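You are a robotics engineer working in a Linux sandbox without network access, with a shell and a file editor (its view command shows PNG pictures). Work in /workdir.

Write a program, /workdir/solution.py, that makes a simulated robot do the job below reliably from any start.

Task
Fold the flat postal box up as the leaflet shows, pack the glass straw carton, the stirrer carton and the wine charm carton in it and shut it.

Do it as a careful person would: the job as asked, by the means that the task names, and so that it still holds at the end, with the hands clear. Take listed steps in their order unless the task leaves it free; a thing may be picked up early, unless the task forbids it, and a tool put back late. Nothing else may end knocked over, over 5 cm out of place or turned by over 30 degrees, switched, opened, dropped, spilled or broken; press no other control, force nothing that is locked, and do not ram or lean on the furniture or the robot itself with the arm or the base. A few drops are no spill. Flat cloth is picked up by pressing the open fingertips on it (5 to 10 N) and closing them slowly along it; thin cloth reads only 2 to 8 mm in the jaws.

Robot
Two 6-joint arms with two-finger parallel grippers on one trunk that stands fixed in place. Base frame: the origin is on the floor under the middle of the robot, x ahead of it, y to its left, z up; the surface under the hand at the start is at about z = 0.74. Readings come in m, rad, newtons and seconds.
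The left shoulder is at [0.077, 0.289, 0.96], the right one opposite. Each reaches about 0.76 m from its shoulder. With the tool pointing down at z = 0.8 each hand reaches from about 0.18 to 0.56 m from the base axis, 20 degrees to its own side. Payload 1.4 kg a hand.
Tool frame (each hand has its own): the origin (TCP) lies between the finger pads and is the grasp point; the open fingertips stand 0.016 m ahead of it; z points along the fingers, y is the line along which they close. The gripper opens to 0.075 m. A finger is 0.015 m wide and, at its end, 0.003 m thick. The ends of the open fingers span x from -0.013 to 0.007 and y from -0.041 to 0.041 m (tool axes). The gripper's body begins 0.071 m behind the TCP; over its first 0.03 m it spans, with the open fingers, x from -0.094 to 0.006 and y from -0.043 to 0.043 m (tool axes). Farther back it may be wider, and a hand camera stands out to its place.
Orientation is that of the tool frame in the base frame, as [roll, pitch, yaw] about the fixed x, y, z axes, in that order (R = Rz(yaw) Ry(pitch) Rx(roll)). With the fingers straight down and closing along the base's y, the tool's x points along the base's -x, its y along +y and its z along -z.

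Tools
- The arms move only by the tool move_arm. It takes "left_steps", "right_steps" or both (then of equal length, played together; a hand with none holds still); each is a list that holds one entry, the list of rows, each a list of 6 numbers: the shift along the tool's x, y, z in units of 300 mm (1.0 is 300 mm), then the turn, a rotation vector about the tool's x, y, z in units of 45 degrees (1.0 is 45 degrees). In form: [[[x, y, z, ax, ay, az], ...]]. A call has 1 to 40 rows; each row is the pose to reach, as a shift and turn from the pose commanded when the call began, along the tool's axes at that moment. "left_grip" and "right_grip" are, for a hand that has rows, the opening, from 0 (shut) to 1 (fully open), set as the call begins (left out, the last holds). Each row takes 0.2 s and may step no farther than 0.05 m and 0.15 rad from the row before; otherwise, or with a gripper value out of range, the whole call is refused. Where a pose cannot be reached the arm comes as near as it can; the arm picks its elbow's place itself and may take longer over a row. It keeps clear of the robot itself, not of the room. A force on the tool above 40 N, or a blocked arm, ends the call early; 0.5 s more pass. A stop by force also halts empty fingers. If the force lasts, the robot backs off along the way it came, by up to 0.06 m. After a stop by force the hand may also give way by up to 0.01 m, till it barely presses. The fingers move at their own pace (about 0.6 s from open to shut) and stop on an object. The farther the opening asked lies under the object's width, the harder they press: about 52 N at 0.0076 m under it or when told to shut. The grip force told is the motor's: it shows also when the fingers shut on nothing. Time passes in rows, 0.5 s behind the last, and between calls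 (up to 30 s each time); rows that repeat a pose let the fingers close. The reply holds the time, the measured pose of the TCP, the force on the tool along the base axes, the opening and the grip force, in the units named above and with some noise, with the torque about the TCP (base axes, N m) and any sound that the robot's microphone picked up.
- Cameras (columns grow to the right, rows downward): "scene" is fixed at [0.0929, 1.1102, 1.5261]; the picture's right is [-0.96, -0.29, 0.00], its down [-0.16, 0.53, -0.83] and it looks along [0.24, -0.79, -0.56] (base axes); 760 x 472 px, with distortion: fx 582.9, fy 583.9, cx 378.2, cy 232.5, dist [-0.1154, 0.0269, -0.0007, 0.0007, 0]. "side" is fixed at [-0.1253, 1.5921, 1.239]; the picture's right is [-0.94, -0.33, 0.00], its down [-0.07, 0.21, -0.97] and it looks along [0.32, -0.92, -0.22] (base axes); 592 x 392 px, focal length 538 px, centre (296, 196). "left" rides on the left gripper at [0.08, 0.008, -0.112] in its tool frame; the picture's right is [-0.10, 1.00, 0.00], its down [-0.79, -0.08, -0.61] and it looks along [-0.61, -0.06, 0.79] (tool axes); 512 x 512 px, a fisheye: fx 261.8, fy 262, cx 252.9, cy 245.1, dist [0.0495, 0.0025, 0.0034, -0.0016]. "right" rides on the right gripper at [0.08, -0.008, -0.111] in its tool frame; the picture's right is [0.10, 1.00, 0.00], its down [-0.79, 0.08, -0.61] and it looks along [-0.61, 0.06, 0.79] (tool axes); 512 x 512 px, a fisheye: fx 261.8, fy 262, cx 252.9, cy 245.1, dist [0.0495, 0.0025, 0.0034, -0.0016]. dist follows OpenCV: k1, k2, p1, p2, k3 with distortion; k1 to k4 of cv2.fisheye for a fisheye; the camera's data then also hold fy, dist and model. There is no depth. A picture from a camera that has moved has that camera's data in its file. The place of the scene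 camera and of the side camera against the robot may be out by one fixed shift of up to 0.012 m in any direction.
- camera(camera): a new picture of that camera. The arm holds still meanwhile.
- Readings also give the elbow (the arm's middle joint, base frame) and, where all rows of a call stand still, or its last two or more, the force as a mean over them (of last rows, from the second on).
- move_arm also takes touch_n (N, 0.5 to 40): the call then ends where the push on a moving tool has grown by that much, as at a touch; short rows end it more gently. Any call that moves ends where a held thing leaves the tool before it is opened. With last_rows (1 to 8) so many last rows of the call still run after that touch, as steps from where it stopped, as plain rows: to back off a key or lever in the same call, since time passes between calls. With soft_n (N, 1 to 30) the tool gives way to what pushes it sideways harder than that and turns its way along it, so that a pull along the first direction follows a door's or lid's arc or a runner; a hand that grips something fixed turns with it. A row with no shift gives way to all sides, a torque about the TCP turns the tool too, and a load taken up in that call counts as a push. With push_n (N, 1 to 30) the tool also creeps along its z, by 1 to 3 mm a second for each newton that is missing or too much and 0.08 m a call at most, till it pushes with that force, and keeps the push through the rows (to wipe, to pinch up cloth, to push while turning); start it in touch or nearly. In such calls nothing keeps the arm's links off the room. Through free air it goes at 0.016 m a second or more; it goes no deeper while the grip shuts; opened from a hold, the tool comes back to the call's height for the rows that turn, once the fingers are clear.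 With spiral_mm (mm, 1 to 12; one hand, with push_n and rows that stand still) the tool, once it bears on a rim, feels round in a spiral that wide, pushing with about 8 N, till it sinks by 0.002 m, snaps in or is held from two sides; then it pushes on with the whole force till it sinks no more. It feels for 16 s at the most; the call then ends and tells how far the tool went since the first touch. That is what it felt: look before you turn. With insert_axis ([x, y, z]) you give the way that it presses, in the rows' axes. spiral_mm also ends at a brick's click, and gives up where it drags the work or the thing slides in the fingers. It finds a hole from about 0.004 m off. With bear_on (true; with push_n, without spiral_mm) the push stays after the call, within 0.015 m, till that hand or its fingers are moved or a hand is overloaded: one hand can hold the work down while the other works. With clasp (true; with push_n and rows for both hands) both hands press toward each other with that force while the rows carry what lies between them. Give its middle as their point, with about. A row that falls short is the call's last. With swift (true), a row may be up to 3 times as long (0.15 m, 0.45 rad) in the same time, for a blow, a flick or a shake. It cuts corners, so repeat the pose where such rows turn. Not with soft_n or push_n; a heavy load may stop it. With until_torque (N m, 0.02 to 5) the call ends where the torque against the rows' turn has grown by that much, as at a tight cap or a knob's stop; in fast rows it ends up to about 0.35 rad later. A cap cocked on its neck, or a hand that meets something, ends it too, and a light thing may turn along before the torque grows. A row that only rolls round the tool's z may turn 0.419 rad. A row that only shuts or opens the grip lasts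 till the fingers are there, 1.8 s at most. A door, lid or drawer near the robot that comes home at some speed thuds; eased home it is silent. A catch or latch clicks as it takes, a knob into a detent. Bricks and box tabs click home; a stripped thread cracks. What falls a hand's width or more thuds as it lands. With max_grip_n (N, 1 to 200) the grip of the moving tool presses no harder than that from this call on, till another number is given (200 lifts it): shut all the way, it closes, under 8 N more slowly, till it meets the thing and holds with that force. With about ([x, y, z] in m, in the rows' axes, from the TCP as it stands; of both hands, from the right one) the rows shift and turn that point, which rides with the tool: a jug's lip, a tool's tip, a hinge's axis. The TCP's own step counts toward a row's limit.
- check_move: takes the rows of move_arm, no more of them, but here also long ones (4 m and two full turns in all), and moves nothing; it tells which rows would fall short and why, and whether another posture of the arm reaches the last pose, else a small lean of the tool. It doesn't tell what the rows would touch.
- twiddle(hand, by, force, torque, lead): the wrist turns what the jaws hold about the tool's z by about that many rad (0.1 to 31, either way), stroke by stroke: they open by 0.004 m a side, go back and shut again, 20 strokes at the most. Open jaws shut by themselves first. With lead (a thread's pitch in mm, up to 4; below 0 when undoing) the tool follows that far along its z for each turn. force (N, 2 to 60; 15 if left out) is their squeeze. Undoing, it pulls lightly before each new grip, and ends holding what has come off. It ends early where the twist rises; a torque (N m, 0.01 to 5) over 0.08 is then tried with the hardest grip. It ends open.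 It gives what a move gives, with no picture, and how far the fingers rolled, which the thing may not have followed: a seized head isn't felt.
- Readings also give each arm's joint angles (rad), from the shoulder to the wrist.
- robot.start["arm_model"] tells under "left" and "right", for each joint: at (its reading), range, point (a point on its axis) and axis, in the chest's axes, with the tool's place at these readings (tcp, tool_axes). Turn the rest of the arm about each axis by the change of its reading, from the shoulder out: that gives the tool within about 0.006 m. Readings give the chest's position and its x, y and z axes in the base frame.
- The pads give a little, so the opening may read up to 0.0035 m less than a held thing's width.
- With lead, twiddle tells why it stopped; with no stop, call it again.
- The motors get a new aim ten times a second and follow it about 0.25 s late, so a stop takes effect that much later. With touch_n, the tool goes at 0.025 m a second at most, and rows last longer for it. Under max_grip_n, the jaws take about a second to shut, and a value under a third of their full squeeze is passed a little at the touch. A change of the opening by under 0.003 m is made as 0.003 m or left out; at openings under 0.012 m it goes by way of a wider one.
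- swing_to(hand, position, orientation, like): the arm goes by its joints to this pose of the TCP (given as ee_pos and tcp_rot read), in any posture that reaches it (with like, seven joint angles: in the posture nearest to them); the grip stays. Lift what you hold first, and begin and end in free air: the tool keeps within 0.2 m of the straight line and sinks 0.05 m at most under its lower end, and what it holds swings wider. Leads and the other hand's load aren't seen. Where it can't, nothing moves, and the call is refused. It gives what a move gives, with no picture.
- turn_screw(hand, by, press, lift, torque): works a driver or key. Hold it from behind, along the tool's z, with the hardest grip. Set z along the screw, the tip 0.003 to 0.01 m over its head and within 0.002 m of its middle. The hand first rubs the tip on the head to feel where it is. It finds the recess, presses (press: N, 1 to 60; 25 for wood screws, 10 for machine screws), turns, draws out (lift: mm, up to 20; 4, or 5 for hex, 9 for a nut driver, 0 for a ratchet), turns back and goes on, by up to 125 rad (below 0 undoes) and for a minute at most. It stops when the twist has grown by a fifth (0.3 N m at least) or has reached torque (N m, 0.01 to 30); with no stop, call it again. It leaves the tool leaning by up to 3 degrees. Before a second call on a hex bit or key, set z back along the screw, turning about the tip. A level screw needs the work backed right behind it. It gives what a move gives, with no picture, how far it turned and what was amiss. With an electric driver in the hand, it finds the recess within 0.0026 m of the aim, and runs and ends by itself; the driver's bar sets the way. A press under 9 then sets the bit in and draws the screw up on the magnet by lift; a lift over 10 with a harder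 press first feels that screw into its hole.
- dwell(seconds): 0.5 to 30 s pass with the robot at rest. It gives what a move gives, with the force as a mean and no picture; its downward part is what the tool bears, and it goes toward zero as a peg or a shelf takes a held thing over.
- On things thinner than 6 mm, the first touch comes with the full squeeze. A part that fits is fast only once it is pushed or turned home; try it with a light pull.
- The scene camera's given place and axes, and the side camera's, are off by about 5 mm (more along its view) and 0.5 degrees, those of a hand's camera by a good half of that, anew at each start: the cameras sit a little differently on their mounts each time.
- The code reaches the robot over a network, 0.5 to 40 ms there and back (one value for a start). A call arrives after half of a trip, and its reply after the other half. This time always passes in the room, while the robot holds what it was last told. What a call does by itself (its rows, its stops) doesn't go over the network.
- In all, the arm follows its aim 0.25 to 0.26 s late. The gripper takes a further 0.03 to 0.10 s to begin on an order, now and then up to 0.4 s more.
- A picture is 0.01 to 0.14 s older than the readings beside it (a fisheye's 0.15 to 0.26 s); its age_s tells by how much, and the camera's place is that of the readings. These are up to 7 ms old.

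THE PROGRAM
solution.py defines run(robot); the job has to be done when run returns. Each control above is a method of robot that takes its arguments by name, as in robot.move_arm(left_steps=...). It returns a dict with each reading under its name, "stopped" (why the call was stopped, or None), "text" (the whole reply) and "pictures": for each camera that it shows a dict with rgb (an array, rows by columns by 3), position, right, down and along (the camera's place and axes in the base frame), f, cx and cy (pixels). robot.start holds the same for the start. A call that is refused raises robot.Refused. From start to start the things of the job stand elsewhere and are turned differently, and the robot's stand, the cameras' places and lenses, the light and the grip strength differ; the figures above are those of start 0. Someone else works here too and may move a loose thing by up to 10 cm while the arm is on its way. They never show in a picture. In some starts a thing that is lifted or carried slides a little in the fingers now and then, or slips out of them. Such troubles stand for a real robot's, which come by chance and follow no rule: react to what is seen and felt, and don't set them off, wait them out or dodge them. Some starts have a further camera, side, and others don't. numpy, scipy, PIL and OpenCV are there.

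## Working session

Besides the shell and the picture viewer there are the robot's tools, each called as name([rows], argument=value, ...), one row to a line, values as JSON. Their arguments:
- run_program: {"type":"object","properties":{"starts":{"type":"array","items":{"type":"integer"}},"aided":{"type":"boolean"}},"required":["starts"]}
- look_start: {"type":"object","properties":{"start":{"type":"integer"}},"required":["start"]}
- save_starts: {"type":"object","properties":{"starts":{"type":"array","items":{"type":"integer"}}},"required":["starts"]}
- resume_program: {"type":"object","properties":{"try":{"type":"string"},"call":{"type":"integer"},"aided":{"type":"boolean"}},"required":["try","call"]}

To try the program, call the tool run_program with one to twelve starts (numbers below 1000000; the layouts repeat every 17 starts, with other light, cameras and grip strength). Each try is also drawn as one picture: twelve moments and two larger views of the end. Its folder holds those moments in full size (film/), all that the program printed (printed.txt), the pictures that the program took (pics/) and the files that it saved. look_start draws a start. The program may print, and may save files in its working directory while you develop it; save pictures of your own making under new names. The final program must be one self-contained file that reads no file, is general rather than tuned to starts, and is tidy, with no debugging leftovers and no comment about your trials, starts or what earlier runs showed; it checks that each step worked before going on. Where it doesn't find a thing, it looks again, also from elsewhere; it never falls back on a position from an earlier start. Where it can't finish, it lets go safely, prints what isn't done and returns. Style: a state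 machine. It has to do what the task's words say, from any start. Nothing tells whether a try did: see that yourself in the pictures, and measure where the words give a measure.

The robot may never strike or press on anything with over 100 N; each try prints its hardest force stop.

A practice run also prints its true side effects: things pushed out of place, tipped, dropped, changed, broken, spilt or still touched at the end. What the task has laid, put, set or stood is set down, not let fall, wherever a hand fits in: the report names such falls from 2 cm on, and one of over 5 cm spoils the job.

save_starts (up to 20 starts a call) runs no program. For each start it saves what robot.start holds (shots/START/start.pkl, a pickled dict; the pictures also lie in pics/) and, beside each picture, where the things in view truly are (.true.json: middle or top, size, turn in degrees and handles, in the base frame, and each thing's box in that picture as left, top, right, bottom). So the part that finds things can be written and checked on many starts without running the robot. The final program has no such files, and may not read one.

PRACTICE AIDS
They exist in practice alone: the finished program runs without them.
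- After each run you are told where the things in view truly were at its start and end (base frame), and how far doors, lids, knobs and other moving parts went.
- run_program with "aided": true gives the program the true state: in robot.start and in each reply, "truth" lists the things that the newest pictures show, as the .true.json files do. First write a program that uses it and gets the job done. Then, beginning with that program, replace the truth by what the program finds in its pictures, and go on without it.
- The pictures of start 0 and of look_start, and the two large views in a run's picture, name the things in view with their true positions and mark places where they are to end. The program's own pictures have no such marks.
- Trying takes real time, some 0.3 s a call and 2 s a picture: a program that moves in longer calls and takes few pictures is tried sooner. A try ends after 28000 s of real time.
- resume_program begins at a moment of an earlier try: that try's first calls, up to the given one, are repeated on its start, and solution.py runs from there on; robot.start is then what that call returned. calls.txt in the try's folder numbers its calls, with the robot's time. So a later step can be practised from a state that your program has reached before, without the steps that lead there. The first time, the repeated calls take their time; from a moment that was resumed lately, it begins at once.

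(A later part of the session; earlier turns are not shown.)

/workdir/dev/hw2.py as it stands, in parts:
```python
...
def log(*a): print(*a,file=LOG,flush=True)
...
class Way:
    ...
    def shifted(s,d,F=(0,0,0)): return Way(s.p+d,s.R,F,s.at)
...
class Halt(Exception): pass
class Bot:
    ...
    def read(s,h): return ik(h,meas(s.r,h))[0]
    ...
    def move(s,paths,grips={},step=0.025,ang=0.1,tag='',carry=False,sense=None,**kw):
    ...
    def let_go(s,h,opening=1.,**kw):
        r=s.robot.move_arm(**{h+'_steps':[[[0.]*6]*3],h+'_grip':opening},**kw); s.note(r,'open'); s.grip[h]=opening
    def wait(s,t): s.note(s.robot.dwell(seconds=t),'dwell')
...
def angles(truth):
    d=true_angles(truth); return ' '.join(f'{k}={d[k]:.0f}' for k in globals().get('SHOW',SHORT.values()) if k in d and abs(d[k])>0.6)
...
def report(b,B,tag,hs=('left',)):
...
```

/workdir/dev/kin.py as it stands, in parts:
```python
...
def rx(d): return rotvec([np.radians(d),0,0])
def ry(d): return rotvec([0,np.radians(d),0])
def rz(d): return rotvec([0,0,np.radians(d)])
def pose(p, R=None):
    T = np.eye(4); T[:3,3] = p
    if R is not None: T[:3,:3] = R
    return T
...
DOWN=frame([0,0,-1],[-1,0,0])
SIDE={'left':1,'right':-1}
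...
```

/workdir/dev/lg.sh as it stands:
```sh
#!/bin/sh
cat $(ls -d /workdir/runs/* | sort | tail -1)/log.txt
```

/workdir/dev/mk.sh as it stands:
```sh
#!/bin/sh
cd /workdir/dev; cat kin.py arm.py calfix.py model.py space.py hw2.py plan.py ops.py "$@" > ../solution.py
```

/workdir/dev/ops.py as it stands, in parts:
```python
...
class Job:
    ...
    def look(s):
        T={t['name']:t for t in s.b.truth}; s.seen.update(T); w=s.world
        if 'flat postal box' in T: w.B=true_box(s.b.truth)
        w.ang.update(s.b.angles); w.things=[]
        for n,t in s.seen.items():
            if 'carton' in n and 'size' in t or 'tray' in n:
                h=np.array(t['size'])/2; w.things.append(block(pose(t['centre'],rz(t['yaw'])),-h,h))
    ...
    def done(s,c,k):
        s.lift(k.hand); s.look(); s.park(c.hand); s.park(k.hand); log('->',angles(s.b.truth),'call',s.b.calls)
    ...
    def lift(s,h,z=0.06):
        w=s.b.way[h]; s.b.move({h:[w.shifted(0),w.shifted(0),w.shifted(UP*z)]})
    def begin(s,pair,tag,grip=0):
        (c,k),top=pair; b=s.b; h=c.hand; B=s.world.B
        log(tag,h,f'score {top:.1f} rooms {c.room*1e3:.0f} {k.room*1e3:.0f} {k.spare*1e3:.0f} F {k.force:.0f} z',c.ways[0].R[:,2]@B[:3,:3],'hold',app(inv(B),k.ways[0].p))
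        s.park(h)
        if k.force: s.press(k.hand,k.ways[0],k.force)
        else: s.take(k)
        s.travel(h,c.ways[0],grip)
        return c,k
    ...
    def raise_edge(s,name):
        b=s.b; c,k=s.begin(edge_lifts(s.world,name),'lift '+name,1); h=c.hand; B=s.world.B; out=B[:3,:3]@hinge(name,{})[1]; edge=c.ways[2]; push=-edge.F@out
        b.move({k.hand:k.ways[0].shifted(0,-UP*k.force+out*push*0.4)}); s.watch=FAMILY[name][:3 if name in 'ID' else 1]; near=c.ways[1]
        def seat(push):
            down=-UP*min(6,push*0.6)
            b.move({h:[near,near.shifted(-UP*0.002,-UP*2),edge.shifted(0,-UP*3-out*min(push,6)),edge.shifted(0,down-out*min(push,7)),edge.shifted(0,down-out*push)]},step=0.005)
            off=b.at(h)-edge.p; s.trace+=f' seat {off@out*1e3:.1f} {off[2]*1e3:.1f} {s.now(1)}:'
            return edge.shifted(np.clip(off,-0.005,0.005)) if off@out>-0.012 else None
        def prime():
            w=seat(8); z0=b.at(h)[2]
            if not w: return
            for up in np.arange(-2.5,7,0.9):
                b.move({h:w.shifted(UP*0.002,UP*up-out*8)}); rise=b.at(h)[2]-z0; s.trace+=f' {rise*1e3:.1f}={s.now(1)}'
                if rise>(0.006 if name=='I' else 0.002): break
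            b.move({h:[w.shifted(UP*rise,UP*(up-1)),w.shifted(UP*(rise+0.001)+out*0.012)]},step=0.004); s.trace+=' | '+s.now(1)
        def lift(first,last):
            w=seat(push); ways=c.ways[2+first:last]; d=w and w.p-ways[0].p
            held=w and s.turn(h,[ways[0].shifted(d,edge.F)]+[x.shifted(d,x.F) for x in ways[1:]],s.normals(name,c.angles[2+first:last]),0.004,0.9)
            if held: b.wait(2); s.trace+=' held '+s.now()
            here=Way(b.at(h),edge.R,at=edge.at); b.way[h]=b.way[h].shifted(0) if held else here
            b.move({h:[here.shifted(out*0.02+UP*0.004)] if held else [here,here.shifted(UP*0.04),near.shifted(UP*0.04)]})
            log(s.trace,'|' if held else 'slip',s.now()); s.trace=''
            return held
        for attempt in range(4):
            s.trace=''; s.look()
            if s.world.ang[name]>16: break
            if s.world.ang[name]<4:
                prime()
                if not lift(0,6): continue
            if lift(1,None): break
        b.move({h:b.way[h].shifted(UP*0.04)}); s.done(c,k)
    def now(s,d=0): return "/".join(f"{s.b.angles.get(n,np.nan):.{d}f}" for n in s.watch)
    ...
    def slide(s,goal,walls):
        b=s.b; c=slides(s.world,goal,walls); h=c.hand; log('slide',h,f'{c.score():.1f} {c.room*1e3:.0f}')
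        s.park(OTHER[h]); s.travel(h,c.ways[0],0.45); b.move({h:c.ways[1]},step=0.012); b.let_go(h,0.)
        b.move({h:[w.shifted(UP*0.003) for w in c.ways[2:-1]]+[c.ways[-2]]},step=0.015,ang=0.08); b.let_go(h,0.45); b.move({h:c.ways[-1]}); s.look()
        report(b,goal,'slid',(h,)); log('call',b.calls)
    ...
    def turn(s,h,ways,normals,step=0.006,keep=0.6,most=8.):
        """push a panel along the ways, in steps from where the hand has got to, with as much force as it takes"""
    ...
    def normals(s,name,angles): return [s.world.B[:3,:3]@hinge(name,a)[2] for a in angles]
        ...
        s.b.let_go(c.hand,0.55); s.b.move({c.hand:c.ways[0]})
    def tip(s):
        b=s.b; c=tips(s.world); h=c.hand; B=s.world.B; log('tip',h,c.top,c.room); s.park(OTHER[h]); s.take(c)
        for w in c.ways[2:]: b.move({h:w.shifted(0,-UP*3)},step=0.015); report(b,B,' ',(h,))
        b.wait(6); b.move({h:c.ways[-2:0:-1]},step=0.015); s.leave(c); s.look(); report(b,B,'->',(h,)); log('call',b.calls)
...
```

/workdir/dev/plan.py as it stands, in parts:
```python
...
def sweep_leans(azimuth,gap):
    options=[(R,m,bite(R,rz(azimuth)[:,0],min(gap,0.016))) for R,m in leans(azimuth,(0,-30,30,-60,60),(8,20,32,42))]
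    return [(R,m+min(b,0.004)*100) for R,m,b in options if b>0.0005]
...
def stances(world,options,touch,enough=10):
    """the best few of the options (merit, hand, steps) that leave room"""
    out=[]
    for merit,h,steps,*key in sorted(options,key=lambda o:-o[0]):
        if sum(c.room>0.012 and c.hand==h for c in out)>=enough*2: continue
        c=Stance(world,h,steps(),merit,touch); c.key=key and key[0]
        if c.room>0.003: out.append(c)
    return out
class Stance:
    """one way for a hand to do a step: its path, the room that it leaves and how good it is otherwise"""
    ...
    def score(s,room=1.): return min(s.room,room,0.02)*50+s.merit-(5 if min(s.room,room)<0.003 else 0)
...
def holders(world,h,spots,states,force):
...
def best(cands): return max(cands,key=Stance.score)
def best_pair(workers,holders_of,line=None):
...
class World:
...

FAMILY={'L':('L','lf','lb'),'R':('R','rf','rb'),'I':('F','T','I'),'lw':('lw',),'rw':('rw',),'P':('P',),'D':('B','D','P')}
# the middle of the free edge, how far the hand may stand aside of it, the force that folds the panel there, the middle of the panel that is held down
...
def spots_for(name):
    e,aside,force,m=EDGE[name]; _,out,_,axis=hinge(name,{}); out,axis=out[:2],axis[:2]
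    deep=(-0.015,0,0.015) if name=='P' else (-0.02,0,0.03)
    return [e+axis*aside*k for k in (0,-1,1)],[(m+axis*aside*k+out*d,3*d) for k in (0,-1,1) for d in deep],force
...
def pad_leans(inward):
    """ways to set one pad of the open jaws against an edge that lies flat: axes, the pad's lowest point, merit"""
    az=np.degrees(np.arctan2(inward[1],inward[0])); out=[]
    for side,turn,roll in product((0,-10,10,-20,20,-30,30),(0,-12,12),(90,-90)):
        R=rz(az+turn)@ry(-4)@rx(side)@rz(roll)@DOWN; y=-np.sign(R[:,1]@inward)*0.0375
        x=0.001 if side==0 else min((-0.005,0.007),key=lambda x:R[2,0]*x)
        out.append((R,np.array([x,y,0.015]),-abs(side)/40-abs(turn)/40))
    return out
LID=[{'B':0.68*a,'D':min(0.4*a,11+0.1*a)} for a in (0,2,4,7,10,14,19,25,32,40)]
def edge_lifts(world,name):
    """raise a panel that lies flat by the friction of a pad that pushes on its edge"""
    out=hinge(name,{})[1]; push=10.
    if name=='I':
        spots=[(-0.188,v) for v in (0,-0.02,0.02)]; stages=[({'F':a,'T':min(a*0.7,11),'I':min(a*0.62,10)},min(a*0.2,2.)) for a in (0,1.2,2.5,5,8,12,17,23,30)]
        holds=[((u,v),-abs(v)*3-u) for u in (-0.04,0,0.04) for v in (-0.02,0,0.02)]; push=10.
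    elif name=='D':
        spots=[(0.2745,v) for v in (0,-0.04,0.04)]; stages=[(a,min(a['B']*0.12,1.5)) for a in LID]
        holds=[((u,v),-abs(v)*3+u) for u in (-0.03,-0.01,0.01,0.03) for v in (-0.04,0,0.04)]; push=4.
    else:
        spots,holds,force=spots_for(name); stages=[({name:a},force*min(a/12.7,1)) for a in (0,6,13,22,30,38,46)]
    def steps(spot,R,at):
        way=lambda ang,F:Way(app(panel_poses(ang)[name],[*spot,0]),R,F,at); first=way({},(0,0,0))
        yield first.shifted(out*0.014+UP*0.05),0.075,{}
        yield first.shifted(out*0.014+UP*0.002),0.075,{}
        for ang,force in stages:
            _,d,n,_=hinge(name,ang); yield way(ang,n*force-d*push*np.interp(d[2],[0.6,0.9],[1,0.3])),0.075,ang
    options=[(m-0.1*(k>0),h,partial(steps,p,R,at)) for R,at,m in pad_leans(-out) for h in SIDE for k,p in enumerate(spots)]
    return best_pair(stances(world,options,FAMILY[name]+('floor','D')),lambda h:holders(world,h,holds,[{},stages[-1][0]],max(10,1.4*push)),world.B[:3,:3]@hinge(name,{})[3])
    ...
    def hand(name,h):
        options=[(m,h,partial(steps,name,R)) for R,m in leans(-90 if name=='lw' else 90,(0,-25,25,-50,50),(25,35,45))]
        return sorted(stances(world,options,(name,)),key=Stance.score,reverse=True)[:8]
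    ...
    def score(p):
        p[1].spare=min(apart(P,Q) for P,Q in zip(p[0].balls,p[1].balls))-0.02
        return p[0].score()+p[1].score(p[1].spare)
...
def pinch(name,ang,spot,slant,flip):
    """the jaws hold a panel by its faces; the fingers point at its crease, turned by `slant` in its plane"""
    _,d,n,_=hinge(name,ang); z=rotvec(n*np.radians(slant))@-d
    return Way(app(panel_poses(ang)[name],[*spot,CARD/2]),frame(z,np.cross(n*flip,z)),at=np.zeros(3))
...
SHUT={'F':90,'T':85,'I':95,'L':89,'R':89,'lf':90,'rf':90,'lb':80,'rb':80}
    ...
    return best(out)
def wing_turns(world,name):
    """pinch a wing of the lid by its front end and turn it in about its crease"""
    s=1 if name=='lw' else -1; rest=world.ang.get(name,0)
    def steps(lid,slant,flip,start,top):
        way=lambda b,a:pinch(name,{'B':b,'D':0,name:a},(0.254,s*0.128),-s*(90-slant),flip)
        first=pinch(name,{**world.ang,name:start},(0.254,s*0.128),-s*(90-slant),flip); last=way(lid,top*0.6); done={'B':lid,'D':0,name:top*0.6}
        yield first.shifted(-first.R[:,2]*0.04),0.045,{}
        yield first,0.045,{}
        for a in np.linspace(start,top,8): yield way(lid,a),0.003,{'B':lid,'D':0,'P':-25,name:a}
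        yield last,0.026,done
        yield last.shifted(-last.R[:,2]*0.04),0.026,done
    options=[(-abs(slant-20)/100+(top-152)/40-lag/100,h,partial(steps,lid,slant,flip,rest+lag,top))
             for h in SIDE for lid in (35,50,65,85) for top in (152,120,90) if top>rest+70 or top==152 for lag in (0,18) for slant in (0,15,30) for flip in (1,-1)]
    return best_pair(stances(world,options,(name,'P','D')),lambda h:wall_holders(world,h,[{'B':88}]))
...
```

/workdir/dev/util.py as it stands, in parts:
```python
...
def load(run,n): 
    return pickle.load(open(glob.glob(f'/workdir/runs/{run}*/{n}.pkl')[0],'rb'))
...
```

```bash
cd /workdir/dev; cat ortho.py cam.py util.py off.py show.py; ls /workdir/shots/0 /workdir/shots/0/pics; python3 - <<'E'
import json,glob
for s in range(17):
    T={}
    for f in glob.glob(f'/workdir/shots/{s}/pics/*.true.json'):
        d=json.load(open(f)); 
        for t in (d if isinstance(d,list) else d.get('things',[])): T[t['name']]=t
    print(s,' | '.join(f"{n[:12]} {t['centre'][0]:.2f},{t['centre'][1]:.2f},{t.get('yaw',0):.0f}" for n,t in T.items() if not n.startswith('flat postal box ') and 'centre' in t))
E
```

```text
from util import *
ims=[]
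xs=np.arange(0.92,0.08,-0.0028); ys=np.arange(0.68,-0.42,-0.0028)
P=np.stack(np.broadcast_arrays(xs[:,None],ys[None],0.74),-1)
px=lambda x,y:(int((0.68-y)/0.0028),int((0.92-x)/0.0028))
for s in range(17):
    d,T=start(s); cam=Cam(d['pictures']['scene']); uv=cam.project(P).astype(np.float32)
    im=cv2.remap(np.ascontiguousarray(cam.rgb[...,::-1]),uv[...,0],uv[...,1],cv2.INTER_LINEAR)
    B=box_of(T)
    for n,p in PANELS.items():
        Q=app(B,np.c_[p[3],np.zeros(len(p[3]))]); cv2.polylines(im,[np.int32([px(*q[:2]) for q in Q])],True,(0,200,0))
    for x in (0.2,0.3,0.4,0.5,0.6,0.7,0.8):
        for y in np.arange(-0.4,0.7,0.1): cv2.circle(im,px(x,y),2 if abs(y)<0.01 or x==0.7 else 1,(255,0,0) if abs(y)>0.01 else (0,0,255),-1)
    cv2.putText(im,str(s),(3,18),0,0.7,(0,255,255),2); ims.append(im)
ims+=[ims[0]*0]*3
cv2.imwrite('../v/a.png',np.vstack([np.hstack(ims[i:i+5]) for i in range(0,20,5)]))
import numpy as np, cv2
class Cam:
    def __init__(s,p):
        s.rgb=p.get('rgb'); s.pos=np.array(p['position'],float)
        R=np.array([p['right'],p['down'],p['along']],float); u,_,vt=np.linalg.svd(R); s.R=u@vt
        s.f=np.array([p['f'],p.get('fy',p['f'])]); s.c=np.array([p['cx'],p['cy']])
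        s.model=p.get('model','pinhole'); s.dist=np.array(p.get('dist',[0]*5),float)
    def project(s,P):
        X=(np.asarray(P,float)-s.pos)@s.R.T
        k=s.dist
        if s.model=='fisheye':
            r=np.hypot(X[...,0],X[...,1])+1e-12; t=np.arctan2(r,X[...,2]); t2=t*t
            xy=X[...,:2]*(t*(1+t2*(k[0]+t2*(k[1]+t2*(k[2]+t2*k[3]))))/r)[...,None]
        else:
            z=np.maximum(X[...,2],1e-3); x=np.clip(X[...,0]/z,-1.5,1.5); y=np.clip(X[...,1]/z,-1.5,1.5); r2=x*x+y*y
            g=1+r2*(k[0]+r2*(k[1]+r2*k[4]))
            xy=np.stack([x*g+2*k[2]*x*y+k[3]*(r2+2*x*x),y*g+k[2]*(r2+2*y*y)+2*k[3]*x*y],-1)
        return xy*s.f+s.c
    def rays(s,uv):
        uv=np.asarray(uv,float); xy=(uv-s.c)/s.f; k=s.dist
        if s.model=='fisheye':
            td=np.linalg.norm(xy,axis=-1)+1e-12; t=td.copy()
            for _ in range(10):
                t2=t*t; t=td/(1+t2*(k[0]+t2*(k[1]+t2*(k[2]+t2*k[3]))))
            d=np.concatenate([xy*(np.sin(t)/td)[...,None],np.cos(t)[...,None]],-1)
        else:
            x0,y0=xy[...,0],xy[...,1]; x,y=x0,y0
            for _ in range(10):
                r2=x*x+y*y; g=1+r2*(k[0]+r2*(k[1]+r2*k[4]))
                x,y=(x0-2*k[2]*x*y-k[3]*(r2+2*x*x))/g,(y0-k[2]*(r2+2*y*y)-2*k[3]*x*y)/g
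            d=np.stack([x,y,np.ones_like(x)],-1); d/=np.linalg.norm(d,axis=-1,keepdims=True)
        return d@s.R
    def on_plane(s,uv,z):
        d=s.rays(uv); return s.pos+d*((z-s.pos[2])/d[...,2])[...,None]
import pickle,json,glob
import numpy as np,cv2
from kin import *
from cam import *
exec(open('/workdir/dev/model.py').read())
np.set_printoptions(precision=3,suppress=True,linewidth=170)
def start(s):
    d=pickle.load(open(f'/workdir/shots/{s}/start.pkl','rb')); T={}
    for f in glob.glob(f'/workdir/shots/{s}/pics/*.true.json'):
        for t in json.load(open(f))['things']: T[t['name']]=t
    return d,T
def box_of(T):
    b=T['flat postal box']; P=[];Q=[]
    ref={'left side':(0,0.1015),'right side':(0,-0.1015),'front wall':(-0.0766,0),'back wall':(0.0766,0),'wall top':(-0.1296,0),'lid':(0.1297,0),'left front ear':(-0.0732,0.1288),'right front ear':(-0.0732,-0.1288),'left back ear':(0.0732,0.1288),'right back ear':(0.0732,-0.1288),'inner wall':(-0.1363,0)}
    for n,p in ref.items():
        t=T.get('flat postal box '+n)
        if t and abs(t['pivot'][2]-0.7415)<0.0012: P.append(p);Q.append(t['pivot'][:2])
    P.append((0,0));Q.append(b['centre'][:2]); P=np.array(P)@[1,1j];Q=np.array(Q)@[1,1j]
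    r=((Q-Q.mean())*np.conj(P-P.mean())).sum(); a=np.angle(r) if len(P)>2 else np.radians(b['yaw']+90); c=Q.mean()-np.exp(1j*a)*P.mean()
    return pose([c.real,c.imag,0.74],rz(np.degrees(a)))
exec(open('/workdir/dev/fit.py').read())
def load(run,n): 
    return pickle.load(open(glob.glob(f'/workdir/runs/{run}*/{n}.pkl')[0],'rb'))
def draw(cam,B,ang={},im=None,col=(0,255,0)):
    im=cam.rgb[...,::-1].copy() if im is None else im
    for n,T in panel_poses(ang).items():
        P=np.array(PANELS[n][3]); P=np.concatenate([np.linspace(a,b,6) for a,b in zip(P,np.roll(P,-1,0))])
        uv=cam.project(app(B@T,np.c_[P,np.full(len(P),CARD/2)])); cv2.polylines(im,[np.int32(np.clip(uv,-2000,2000)*16)],True,col,1,cv2.LINE_AA,4)
    return im
from util import *
NOLOG=1
for f in ('arm','calfix','space','hw2','plan','view'): exec(open(f'/workdir/dev/{f}.py').read())
_old=Stance.__init__
ALL=[]
def _new(s,world,h,steps,merit=0.,touch=()):
    steps=list(steps); _old(s,world,h,steps,merit,touch); s.args=(world,h,steps,touch); ALL.append(s)
Stance.__init__=_new
def why(s):
    world,h,steps,touch=s.args; o=[]
    for i,(way,opening,ang) in enumerate(steps):
        w=way.within(world.B); q,m=ik(h,w.T); mm=np.minimum(q-LIM[:,0],LIM[:,1]-q)
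        o.append((m*0.1,f'ik{i}:J{mm.argmin()+1 if mm.min()<=m+1e-9 else "reach"}')); P=balls(h,q,opening)
        for n,bl in zip(PANELS,world.panels(ang)):
            g=gaps(P,[bl]); g[:FINGERS]+=0.004 if n not in touch else 1; o.append((g.min(),f'{n}{i}:b{g.argmin()}'))
        o+=[(gaps(P,SLAB).min()-0.015,f'slab{i}'),(gaps(P,world.things).min(),f'thing{i}'),((P[:,2]-RADII)[FINGERS:].min()-TABLE,f'table{i}')]
    v,n=min(o); return v,n
def workers(): 
    W=[(why(c),c.hand[0],round(c.merit,2)) for c in ALL if len(c.args[2])>3]; ALL.clear()
    return ' '.join(f'{h}{w[0]*1e3:.0f}/{w[1]}' for hh in 'lr' for w,h,m in sorted([x for x in W if x[1]==hh],reverse=True)[:4])

def things_of(T):
    out=[]
    for n,t in T.items():
        if 'carton' in n and 'size' in t or 'tray' in n:
            h=np.array(t['size'])/2; out.append(block(pose(t['centre'],rz(t['yaw'])),-h,h))
    return out

import glob
def world_at(run,call=10**6):
    R=pickle.load(open(glob.glob(f'/workdir/runs/{run:03d}_*/rec.pkl')[0],'rb')); seen={}; w=World(np.eye(4))
    for k in R:
        if k['call']>call: break
        t=k['r'].get('truth') or []; seen.update({x['name']:x for x in t}); w.ang.update(k['ang']); w.ang.update(true_angles(t))
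        if any(x['name']=='flat postal box' for x in t): w.B=true_box(t)
    w.things=things_of(seen); return w
import sys,glob,pickle,cv2,numpy as np
# show.py run name[:x0,y0,x1,y1] ... -> v/a.png
run=sorted(glob.glob('/workdir/runs/*'))[-1] if sys.argv[1]=='-' else glob.glob(f'/workdir/runs/{int(sys.argv[1]):03d}_*')[0]
H=int(sys.argv[2]); cols=int(sys.argv[3]); ims=[]
for a in sys.argv[4:]:
    n,_,c=a.partition(':')
    if n.startswith('film'):
        im=cv2.imread(sorted(glob.glob(f'{run}/film/*'))[int(n[4:])])
    else: d=pickle.load(open(f'{run}/{n}.pkl','rb')); im=(d['p'] if 'p' in d else d if 'rgb' in d else list(d['pictures'].values())[0])['rgb'][...,::-1]
    if c: x0,y0,x1,y1=map(int,c.split(',')); im=im[y0:y1,x0:x1]
    im=cv2.resize(np.ascontiguousarray(im),(int(im.shape[1]*H/im.shape[0]),H),interpolation=cv2.INTER_CUBIC)
    cv2.putText(im,n,(4,16),0,0.55,(0,255,255),2); ims.append(im)
rows=[np.hstack(ims[i:i+cols]) for i in range(0,len(ims),cols)]; W=max(r.shape[1] for r in rows)
cv2.imwrite('/workdir/v/a.png',np.vstack([np.pad(r,((0,0),(0,W-r.shape[1]),(0,0))) for r in rows]))
/workdir/shots/0:
pics
start.pkl

/workdir/shots/0/pics:
000_left.json
000_left.png
000_left.true.json
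000_right.json
000_right.png
000_right.true.json
000_scene.json
000_scene.png
000_scene.true.json
000_side.json
000_side.png
000_side.true.json
0 flat postal  0.39,0.17,-92 | glass straw  0.25,-0.16,71 | stirrer cart 0.32,-0.18,68 | wine charm c 0.39,-0.21,65 | white order  0.32,-0.18,68
1 flat postal  0.35,0.16,-106 | glass straw  0.33,-0.27,157 | stirrer cart 0.36,-0.20,154 | wine charm c 0.40,-0.14,151 | white order  0.36,-0.20,154
2 flat postal  0.45,0.14,-89 | glass straw  0.46,-0.11,21 | stirrer cart 0.48,-0.18,18 | wine charm c 0.50,-0.25,15 | white order  0.48,-0.18,18
3 flat postal  0.47,0.35,-101 | glass straw  0.43,0.01,50 | stirrer cart 0.48,-0.05,47 | wine charm c 0.54,-0.10,44 | yellow t-shi 0.63,-0.33,0
4 flat postal  0.42,0.23,-64 | glass straw  0.64,-0.19,-124 | stirrer cart 0.57,-0.14,-127 | wine charm c 0.52,-0.10,-130
5 flat postal  0.39,0.29,26 | glass straw  0.24,-0.13,90 | stirrer cart 0.32,-0.14,87 | wine charm c 0.39,-0.14,84 | yellow t-shi 0.58,-0.38,0 | white order  0.32,-0.14,87
6 flat postal  0.41,0.25,-43 | glass straw  0.41,-0.18,-123 | stirrer cart 0.35,-0.13,-126 | wine charm c 0.29,-0.09,-129
7 flat postal  0.46,0.09,-64 | glass straw  0.49,-0.21,54 | stirrer cart 0.55,-0.25,51 | wine charm c 0.60,-0.30,48
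8 flat postal  0.48,0.20,-23 | glass straw  0.35,-0.18,88 | stirrer cart 0.42,-0.19,85 | wine charm c 0.50,-0.19,82 | white order  0.42,-0.19,85
9 flat postal  0.42,0.16,-11 | glass straw  0.32,-0.16,88 | stirrer cart 0.40,-0.17,85 | wine charm c 0.47,-0.18,82 | white order  0.40,-0.17,85
10 flat postal  0.48,0.18,-27 | glass straw  0.52,-0.29,-166 | stirrer cart 0.50,-0.22,-169 | wine charm c 0.49,-0.15,-172
11 flat postal  0.41,0.20,41 | glass straw  0.50,-0.19,-110 | stirrer cart 0.43,-0.16,-113 | wine charm c 0.36,-0.13,-116 | white order  0.43,-0.16,-113
12 flat postal  0.43,0.16,-25 | glass straw  0.49,-0.16,-45 | stirrer cart 0.44,-0.21,-48 | wine charm c 0.39,-0.26,-51 | white order  0.44,-0.21,-48
13 flat postal  0.42,0.09,-91 | glass straw  0.46,-0.27,-100 | stirrer cart 0.39,-0.26,-103 | wine charm c 0.32,-0.24,-106 | white order  0.39,-0.26,-103
14 flat postal  0.47,0.21,-38 | glass straw  0.41,-0.10,-66 | stirrer cart 0.34,-0.12,-69 | wine charm c 0.28,-0.15,-72 | white order  0.34,-0.12,-69
15 flat postal  0.40,0.17,-97 | glass straw  0.55,-0.22,-145 | stirrer cart 0.51,-0.16,-148 | wine charm c 0.47,-0.10,-151 | white order  0.51,-0.16,-148
16 flat postal  0.41,0.25,-79 | glass straw  0.52,-0.16,-167 | stirrer cart 0.50,-0.09,-170 | wine charm c 0.49,-0.01,-173 | yellow t-shi 0.58,-0.33,0
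```

```bash
cd /workdir/dev; python3 ortho.py; python3 -c "
import cv2; im=cv2.imread('/workdir/v/a.png'); print(im.shape)"
```

```text
(1204, 1965, 3)
```

View /workdir/v/a.png

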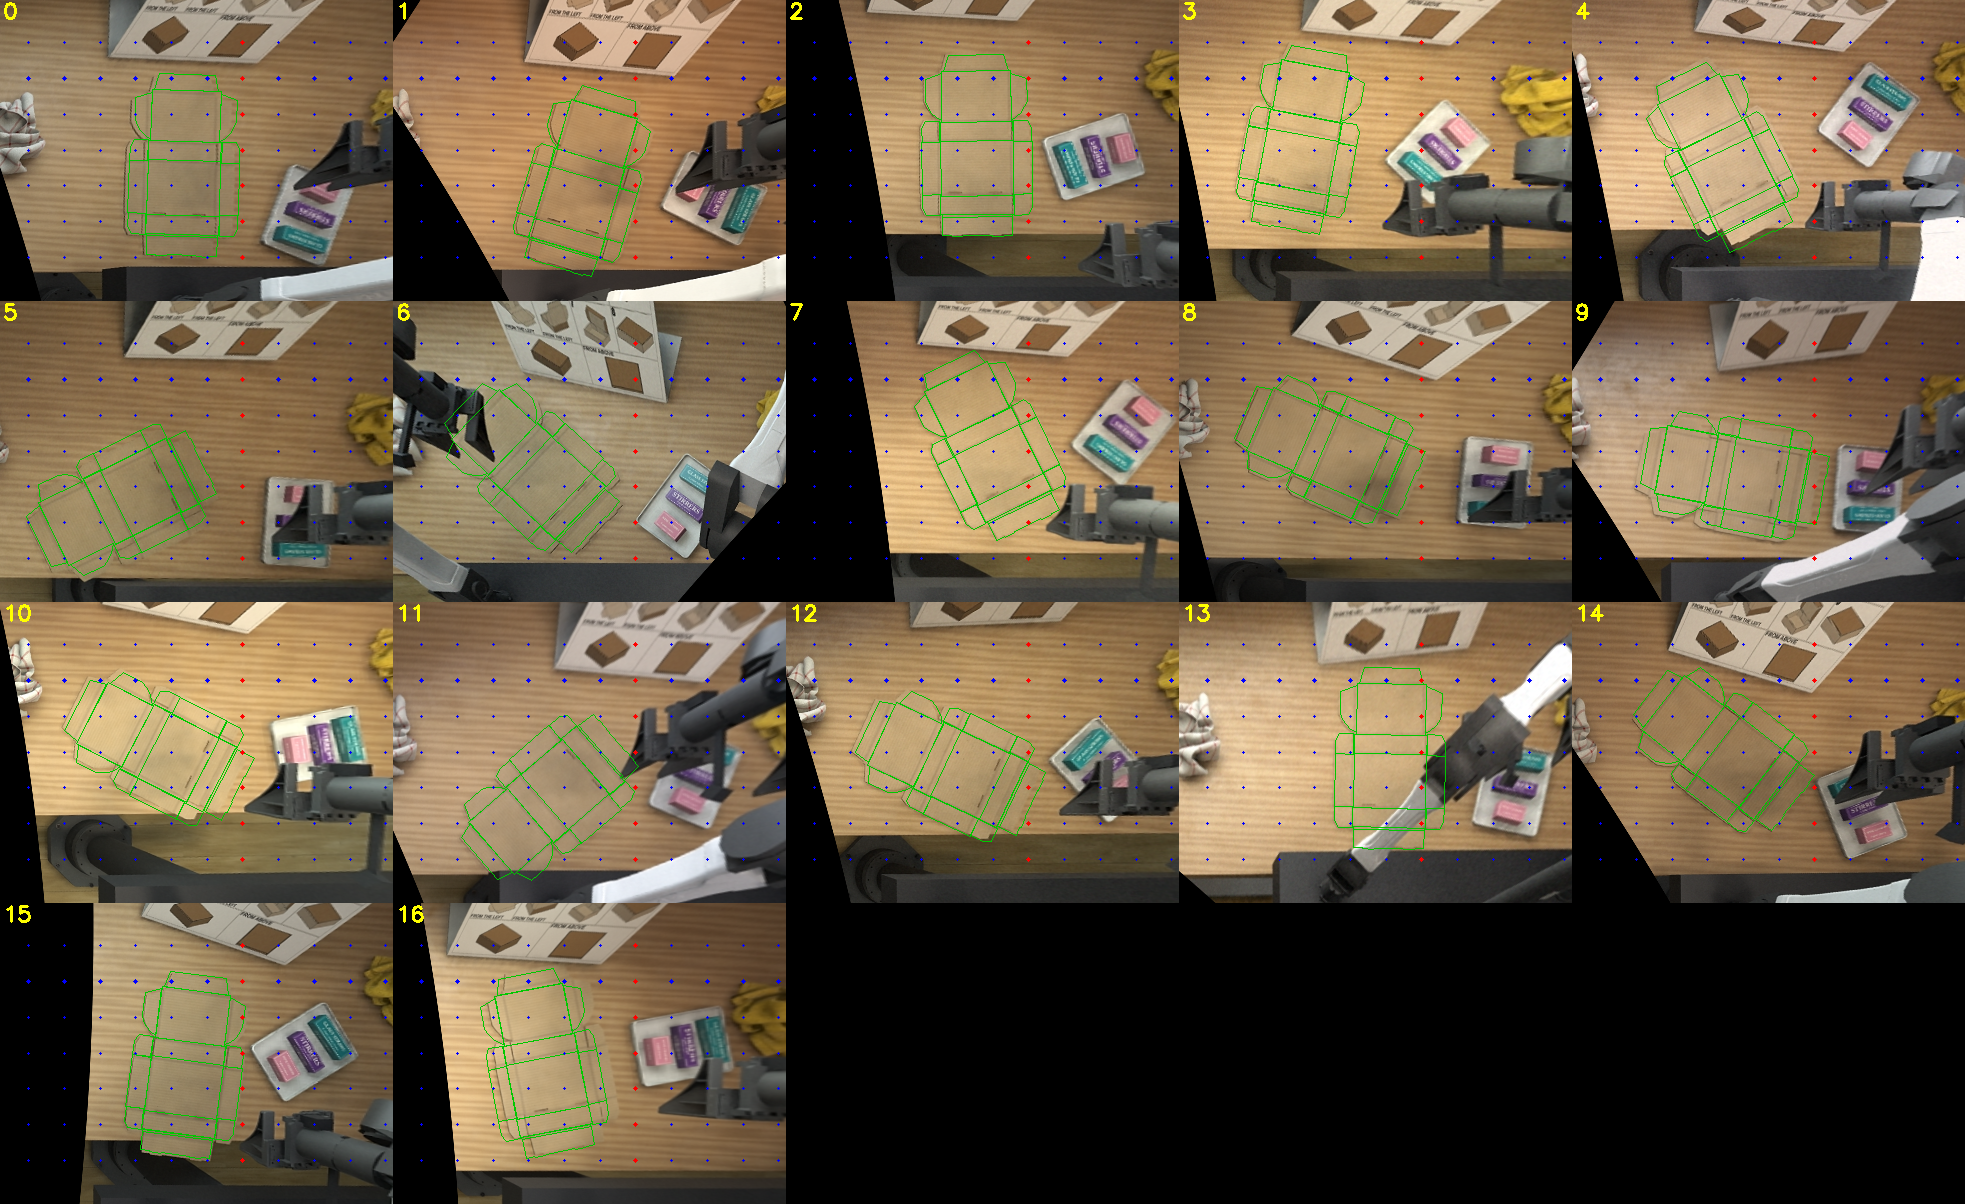

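```bash
cd /workdir/dev; python3 - <<'E'
s=open('plan.py').read()
old=s[s.index("    for side,turn,roll in product((0,-10,10,-20,20,-30,30),(0,-12,12),(90,-90)):"):s.index("LID=[")]
new='''    for side,turn,roll in product((0,-10,10,-20,20,-30,30),(0,-12,12),(90,-90)):
        R=rz(az+turn)@ry(-4)@rx(side)@rz(roll)@DOWN; y=-np.sign(R[:,1]@inward)*0.0375
        x=0.001 if side==0 else min((-0.005,0.007),key=lambda x:R[2,0]*x)
        if side==turn==0 or side and R[:,0]@inward*np.sign(x)>0.1: out.append((R,np.array([x,y,0.015]),-abs(side)/60))
    return out
'''
s=s.replace(old,new); open('plan.py','w').write(s)
E
cat > t13.py <<'E'
from off import *
Stance.__init__=_old
import time,sys
ang={**SHUT,'lb':93,'rb':93}
for p in [(0.46,0.10,110),(0.45,0.0,110),(0.50,0.05,140),(0.55,0.1,160),(0.52,0.14,160),(0.55,0.2,200),(0.5,0.3,230),(0.4,0.32,260),(0.30,0.32,290),(0.25,0.2,-30)]:
    w=World(pose([*p[:2],TABLE],rz(p[2])),ang); o=str(p)
    for n in ('P','lw','rw'):
        t=time.time(); pr,sc=edge_lifts(w,n); o+=f' | {n} {sc:.1f}'
        if pr: o+=f' {pr[0].hand[0]} F{pr[1].force:.0f}'
        o+=f' {time.time()-t:.1f}s'
    print(o)
E
python3 t13.py
```

```text
Traceback (most recent call last):
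  File "/workdir/dev/t13.py", line 2, in <module>
    Stance.__init__=_old
                    ^^^^
NameError: name '_old' is not defined. Did you mean: 'World'?
```

```bash
cd /workdir/dev; sed -i 's/^Stance.__init__=_old/import off; Stance.__init__=off._old/' t13.py; python3 t13.py; which gcc g++ cc; python3 -c "import numba" 2>&1 | tail -1; nproc
```

```text
(0.46, 0.1, 110) | P -1.9 l F10 0.3s | lw -8.0 l F10 0.2s | rw -1.8 l F10 0.2s
(0.45, 0.0, 110) | P -1.6 l F12 1.3s | lw -1.4 r F14 7.0s | rw -0.5 l F12 1.1s
(0.5, 0.05, 140) | P -1.9 l F13 2.9s | lw 0.7 r F14 4.8s | rw 0.9 l F12 1.0s
(0.55, 0.1, 160) | P -1.9 r F14 5.2s | lw -0.4 r F14 9.9s | rw 1.1 l F12 1.2s
(0.52, 0.14, 160) | P -2.1 l F14 2.4s | lw 0.7 r F14 5.4s | rw 1.1 l F12 0.6s
(0.55, 0.2, 200) | P -4.0 r F14 10.1s | lw 1.2 r F14 7.9s | rw 1.1 l F13 2.1s
(0.5, 0.3, 230) | P -3.7 r F14 9.6s | lw -1.6 r F14 8.4s | rw -1.5 l F14 6.9s
(0.4, 0.32, 260) | P -1.5 r F14 10.1s | lw -1.5 l F14 7.6s | rw -1.0 r F14 12.9s
(0.3, 0.32, 290) | P -2.0 r F14 8.4s | lw -0.4 l F13 3.8s | rw 0.9 r F14 8.1s
(0.25, 0.2, -30) | P -4.0 r F14 5.3s | lw 0.6 l F13 1.4s | rw 0.8 r F14 9.8s
ModuleNotFoundError: No module named 'numba'
2which: no gcc in (/usr/local/sbin:/usr/local/bin:/usr/sbin:/usr/bin:/sbin:/bin)
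which: no g++ in (/usr/local/sbin:/usr/local/bin:/usr/sbin:/usr/bin:/sbin:/bin)
which: no cc in (/usr/local/sbin:/usr/local/bin:/usr/sbin:/usr/bin:/sbin:/bin)
```

```bash
cd /workdir/dev; python3 - <<'E'
s=open('plan.py').read()
# lid lift by the flat flap
old=s[s.index("    elif name=='D':"):s.index("    else:\n        spots,holds,force=spots_for(name); stages=[({name:a},force*min")]
new='''    elif name=='P':
        spots=[(0.318,v) for v in (0,-0.04,0.04)]; stages=[({'B':a,'D':min(a*0.75,9),'P':min(a*0.2,2)},min(a*0.12,1.4)) for a in (0,0.7,1.5,3,5,8,12,17,23,30)]
        holds=[((u,v),-abs(v)*3+u) for u in (-0.04,-0.02,0,0.02) for v in (-0.04,0,0.04)]; push=5.
'''
s=s.replace(old,new)
s=s.replace("'P':('P',),'D':('B','D','P')}","'P':('B','D','P')}")
i=s.index("def wing_turns")
s=s[:i]+'''def lid_sweeps(world,bend=10):
    rest={k:world.ang.get(k,0) for k in 'BDP'}
    stages=[({'B':b,'D':d,'P':2},1.5) for b,d in ((15,6),(25,8),(35,8),(45,8),(56,8),(67,8),(78,8),(88,9),(90,19),(90,29),(90,39),(90,49)) if d<=bend]
    options=[(m-abs(v)*3,h,partial(fold_steps,'P',(0.318,v),R,rest,stages)) for R,m in sweep_leans(180,0.02) for h in SIDE for v in (0,-0.04,0.04)]
    spots=[((u,v),-abs(v)*3) for u in (-0.04,-0.02,0) for v in (-0.05,0,0.05)]
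    return best_pair(stances(world,options,('D','P')),lambda h:holders(world,h,spots,[{},stages[-1][0]],10))
def lid_turns(world,name,top=108,hold=True):
    """pinch a wing or the flap of the raised lid and turn it in about its crease"""
    rest=world.ang.get(name,0); s=-1 if name=='rw' else 1; b0=world.ang['B']
    def steps(spot,slant,flip,lag,b1):
        way=lambda b,a:pinch(name,{**world.ang,'B':b,name:a},spot,slant,flip)
        first=way(b0,rest); first.R=way(b0,rest+lag).R; done={'B':(b0+b1)/2,name:top*0.6}; last=way(done['B'],top*0.6)
        yield first.shifted(-first.R[:,2]*0.045),0.04,{}
        yield first,0.04,{}
        for t in np.linspace(0,1,7):
            b,a=b0+(b1-b0)*t,rest+lag+(top-rest-lag)*t; yield way(b,a),0.003,{'B':b,name:a}
        yield last,0.03,done
        yield last.shifted(-last.R[:,2]*0.045),0.03,done
    if name=='P': grips=[((0.305,v),slant) for v in (0,-0.045,0.045) for slant in (0,-20,20,-40,40)]
    else: grips=[((0.218,s*0.129),slant) for slant in (0,-20,20,-40,40)]+[((0.24,s*0.127),-s*slant) for slant in (55,70)]
    options=[(-abs(slant)/200-lag/60-abs(b1-b0)/100,h,partial(steps,spot,slant,flip,lag,b1)) for h in SIDE for spot,slant in grips for flip in (1,-1) for lag in (0,15,30) for b1 in (b0,b0-18,b0+18)]
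    workers=stances(world,options,(name,))
    if not hold: return (best(workers),best(workers).score()) if workers else (None,-99)
    spots=[((u,v),-abs(v)*3) for u in (-0.04,-0.01,0.02) for v in (-0.06,0,0.06)]
    return best_pair(workers,lambda h:holders(world,h,spots,[{}],10))
'''
open('plan.py','w').write(s)
E
cat > t13.py <<'E'
from off import *
import off; Stance.__init__=off._old
import time,sys
ang={**SHUT,'lb':93,'rb':93}
def sh(r):
    pr,sc=r
    if pr is None: return '  --  '
    return f'{sc:.1f} {pr[0].hand[0]} F{pr[1].force:.0f}' if isinstance(pr,tuple) else f'{sc:.1f} {pr.hand[0]}'
for p in [(0.39,0.25,90),(0.41,0.19,85),(0.43,0.12,130),(0.40,0.17,45),(0.36,0.17,0),(0.48,0.15,180)]:
    B=pose([*p[:2],TABLE],rz(p[2])); o=str(p)
    o+=' lift '+sh(edge_lifts(World(B,ang),'P'))+' sweep '+sh(lid_sweeps(World(B,{**ang,'B':10})))
    for lid in ({'B':41,'D':0},{'B':45,'D':20}):
        w=World(B,{**ang,**lid}); o+='\n    '
        for n in ('P','lw','rw'): o+=f' | {n} '+sh(lid_turns(w,n))+' / '+sh(lid_turns(w,n,hold=False))
    print(o,flush=True)
E
time python3 t13.py
```

```text
(0.39, 0.25, 90) lift 1.4 l F10 sweep 1.7 l F10
     | P 0.7 l F10 / 0.7 l | lw   --   /   --   | rw   --   /   --  
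     | P 0.6 l F10 / 0.6 l | lw -0.2 l F10 / -0.3 l | rw   --   /   --  
(0.41, 0.19, 85) lift 1.6 l F10 sweep 1.9 l F10
     | P 1.2 l F10 / 0.7 l | lw 0.2 l F10 / -0.3 l | rw   --   /   --  
     | P 1.0 l F10 / 0.7 l | lw 0.1 l F10 / -0.2 l | rw   --   /   --  
(0.43, 0.12, 130) lift 1.0 l F10 sweep 1.9 l F10
     | P 1.5 l F10 / 0.7 l | lw   --   /   --   | rw 1.4 l F10 / 0.6 l
     | P 0.2 l F10 / 0.1 r | lw   --   /   --   | rw 1.0 l F10 / 0.3 l
(0.4, 0.17, 45) lift 1.1 l F10 sweep   --  
     | P   --   /   --   | lw 1.2 l F10 / 0.7 l | rw   --   /   --  
     | P 0.8 l F10 / 0.3 l | lw 1.3 l F10 / 0.8 l | rw   --   /   --  
(0.36, 0.17, 0) lift   --   sweep   --  
     | P   --   /   --   | lw 0.9 l F10 / 0.4 l | rw 0.8 r F10 / 0.5 r
     | P -0.2 l F10 / -0.4 l | lw 0.5 l F10 / 0.4 l | rw 1.2 r F10 / 0.9 r
(0.48, 0.15, 180) lift   --   sweep   --  
     | P 1.0 r F10 / 0.2 l | lw 0.8 r F10 / 0.2 r | rw 0.5 l F10 / 0.6 l
     | P 1.0 r F10 / 0.1 r | lw 0.7 r F10 / 0.5 l | rw 0.9 l F10 / 0.6 l
real	0m27.393s
user	0m27.244s
sys	0m0.082s
```

```bash
cd /workdir/dev; python3 - <<'E'
s=open('ops.py').read()
s=s.replace("FAMILY[name][:3 if name in 'ID' else 1]","FAMILY[name][:3 if name in 'IP' else 1]")
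s=s.replace("if rise>(0.006 if name=='I' else 0.002): break","if rise>(0.006 if name in 'IP' else 0.002): break")
s=s.replace("""            if s.world.ang[name]>16: break
            if s.world.ang[name]<4:
                prime()
                if not lift(0,6): continue
            if lift(1,None): break
""","""            if name in 'IP':
                if lift(0,None): break
                continue
            if s.world.ang[name]>16: break
            if s.world.ang[name]<4:
                prime()
                if not lift(0,6): continue
            if lift(1,None): break
""")
i=s.index("    def tip(s):")
s=s[:i]+'''    def sweep_lid(s,bend):
        b=s.b; c,k=s.begin(lid_sweeps(s.world,bend),'lid'); h=c.hand; s.trace=''; s.watch=['B','D','P']
        b.move({h:c.ways[1:3]},step=0.008); ok=s.turn(h,c.ways[2:],s.normals('P',c.angles[2:]),0.016,0.5,3); log(s.trace,ok)
        if not ok: raise Halt('lid')
        b.wait(8); b.move({h:[w.shifted(0) for w in c.ways[-2:4:-1]]+[c.ways[5].shifted(UP*0.03+s.world.B[:3,0]*0.02)]}); s.done(c,k)
    def turn_lid(s,name,top=108):
        b=s.b; c,k=s.begin(lid_turns(s.world,name,top),name,0.53); h=c.hand; B=s.world.B; o=''; s.watch=[name,'B','D']
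        b.move({h:c.ways[1]},step=0.012); b.let_go(h,0.)
        for w in c.ways[2:9]:
            b.move({h:w}); o+=' '+s.now()
        log(o); b.wait(8); report(b,B,'held',SIDE)
        b.move({h:c.ways[9]}); report(b,B,'back',(h,)); b.let_go(h,0.4); b.move({h:c.ways[10]},step=0.015); s.done(c,k)
'''
open('ops.py','w').write(s)
E
cat > e1.py <<'E'
START='0'; RESUME=(60,324); SHOW=('T','lb','rb','B','D','lw','rw','P')
def need(ok):
    if not ok: raise Halt('failed')
def experiment(b):
    j=Job(b); j.look(); w=j.world; w.ang['rf']=90
    j.slide(pose([0.41,0.19,TABLE],rz(85)),'LR')
    j.raise_edge('P'); need(w.ang['B']>5)
    j.sweep_lid(40)
    j.turn_lid('P'); j.turn_lid('lw')
    j.slide(pose([0.43,0.12,TABLE],rz(130)),'LR')
    j.turn_lid('rw')
E
./mk.sh e1.py
```

```text
(no output)
```

resume_program(try="060_start0", call=324, aided=true)

```text
start 0: the program ran to its end; ended at 741 s after 62 calls; force stops 0; side effects: none; picture: runs/061_start0/film.png
truly, at the start (base frame, m): flat postal box middle [0.393, 0.166, 0.741], turned -92.0 degrees; glass straw carton middle [0.25, -0.158, 0.753], turned 71.0 degrees; flat postal box inside top [0.395, 0.166, 0.743], turned -92.0 degrees; stirrer carton middle [0.319, -0.185, 0.753], turned 68.0 degrees; wine charm carton middle [0.387, -0.213, 0.754], turned 65.0 degrees; white order tray middle [0.319, -0.185, 0.746], turned 68.0 degrees; flat postal box front wall middle [0.29, 0.169, 0.741], turned to -0.0 degrees (shut 90.0, open 0.0); flat postal box wall top middle [0.26, 0.17, 0.741], turned to -0.0 degrees (shut 90.0, open 0.0); flat postal box right front ear middle [0.287, 0.041, 0.741], turned to -0.0 degrees (shut 90.0, open 0.0); flat postal box inner wall middle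 [0.231, 0.171, 0.741], turned to 0.0 degrees (shut 90.0, open 0.0); flat postal box right side middle [0.39, 0.038, 0.741], turned to 0.0 degrees (shut 90.0, open 0.0); flat postal box left front ear middle [0.295, 0.297, 0.741], turned to -0.0 degrees (shut 90.0, open 0.0); flat postal box back wall middle [0.497, 0.162, 0.741], turned to -0.0 degrees (shut 90.0, open 0.0); flat postal box left side middle [0.397, 0.294, 0.741], turned to 0.0 degrees (shut 90.0, open 0.0); flat postal box right back ear middle [0.492, 0.035, 0.741], turned to 0.0 degrees (shut 90.0, open 0.0); flat postal box left back ear middle [0.5, 0.29, 0.741], turned to 0.0 degrees (shut 90.0, open 0.0)
truly, at the end (base frame, m): flat postal box middle [0.407, 0.19, 0.741], turned -5.0 degrees; glass straw carton middle [0.25, -0.158, 0.753], turned 71.0 degrees; flat postal box inside top [0.407, 0.192, 0.743], turned -5.0 degrees; stirrer carton middle [0.319, -0.185, 0.753], turned 68.0 degrees; wine charm carton middle [0.387, -0.213, 0.754], turned 65.0 degrees; flat postal box left lid wing middle [0.309, 0.403, 0.756], turned to 0.0 degrees (shut 90.0, open 0.0); flat postal box left back ear middle [0.342, 0.268, 0.768], turned to 92.8 degrees (shut 90.0, open 0.0); white order tray middle [0.319, -0.185, 0.746], turned 68.0 degrees; flat postal box lid middle [0.425, 0.389, 0.755], turned to 11.0 degrees (shut 90.0, open 0.0); flat postal box lid flap middle [0.434, 0.48, 0.773], turned to 1.1 degrees (shut 90.0, open 0.0); flat postal box back wall middle [0.416, 0.293, 0.741], turned to -0.0 degrees (shut 90.0, open 0.0); flat postal box left side middle [0.306, 0.2, 0.768], turned to 90.1 degrees (shut 90.0, open 0.0); flat postal box right back ear middle [0.486, 0.257, 0.768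], turned to 87.7 degrees (shut 90.0, open 0.0); flat postal box right lid wing middle [0.542, 0.381, 0.756], turned to 0.3 degrees (shut 90.0, open 0.0); flat postal box wall top middle [0.4, 0.117, 0.795], turned to 80.4 degrees (shut 90.0, open 0.0); flat postal box inner wall middle [0.4, 0.121, 0.77], turned to 98.7 degrees (shut 90.0, open 0.0)
truly, parts that move: flat postal box front wall turns from 90 (shut) to 0 (open) degrees: -0 at the start, -0 to 89.5 on the way, 89.5 at the end; flat postal box wall top turns from 90 (shut) to 0 (open) degrees: -0 at the start, -0 to 80.7 on the way, 80.4 at the end; flat postal box right front ear turns from 90 (shut) to 0 (open) degrees: -0 at the start, -0 to -0 on the way, -0 at the end; flat postal box inner wall turns from 90 (shut) to 0 (open) degrees: 0 at the start, 0 to 98.7 on the way, 98.7 at the end; flat postal box right side turns from 90 (shut) to 0 (open) degrees: 0 at the start, 0 to 89.2 on the way, 89.2 at the end; flat postal box left front ear turns from 90 (shut) to 0 (open) degrees: -0 at the start, -0 to 89.6 on the way, 89.6 at the end; flat postal box back wall turns from 90 (shut) to 0 (open) degrees: -0 at the start, -0 to 11.4 on the way, -0 at the end; flat postal box left side turns from 90 (shut) to 0 (open) degrees: 0 at the start, 0 to 90.1 on the way, 90.1 at the end
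```

```bash
cd /workdir/dev; ./lg.sh | cut -c1-520
```

```text
slide left 1.0 25
(sync right 0.7s)
(sync left 0.7s)
slid t=678 | l (-1 102 87) e(-1 -0 -1) F(0 -0 0) g34 | box -0 4 1 0 0 T=80 lb=93 rb=88
call 333
lift P left score 1.6 rooms 27 16 135 F 10 z [-0.0698 -0.     -0.9976] hold [0.    0.    0.001]
 seat -0.5 -0.6 0.0/-0.0/-0.0: 0/-0/-0(0,0;0.0) 0/0/-0(-2,1;0.0) 0/0/-0(-3,1;0.6) 1/1/-0(-1,1;1.4) 1/1/-0(-0,1;1.5) 2/2/-0(3,1;1.6) 2/3/-0(-1,1;1.0) 3/3/-0(-0,0;1.2) 3/4/-0(0,0;1.2) 4/5/-0(-0,0;1.1) 4/5/0(-0,1;1.1) 5/6/0(0,1;1.2) 5/6/0(1,1;1.2) 6/7/1(0,1;1.1) 6/8/1(0,1;1.0) 7/8/1(0,1;1.0) 7/9/2(0,1;0.9) 7/10/2(0,1;0.8) 8/10/2(1,1;0.8) 9/11/2(-1,1;0.5) 9/12/2(-1,1;0.6) 9/12/3(-0,2;0.7) 10/13/3(0,1;0.8) 10/13/3(0,1;0.7) 11/14/3(-0,2;0.6) 11/15/4(1,2;0.7) 11/16/4(0,2;0.5) 11/17/4(2,2;0.5) 11/18/4(-1,2;0.1) 11/19/4(-1,
-> T=80 lb=93 rb=88 D=11 P=1 call 386
HALT failed
calls 386
```

```bash
cd /workdir/dev; python3 - <<'E'
s=open('plan.py').read()
s=s.replace("stages=[({'B':b,'D':d,'P':2},1.5) for b,d in ((15,6),","stages=[({'B':b,'D':max(d,rest['D']+9),'P':2},1.5) for b,d in ((15,6),")
open('plan.py','w').write(s)
E
cat > e1.py <<'E'
START='0'; RESUME=(61,386); SHOW=('T','lb','rb','B','D','lw','rw','P')
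def need(ok):
    if not ok: raise Halt('failed')
def experiment(b):
    j=Job(b); j.look(); w=j.world; w.ang['rf']=90
    j.sweep_lid(40)
    j.turn_lid('P'); j.turn_lid('lw')
    j.slide(pose([0.43,0.12,TABLE],rz(130)),'LR')
    j.turn_lid('rw')
E
./mk.sh e1.py
```

```text
(no output)
```

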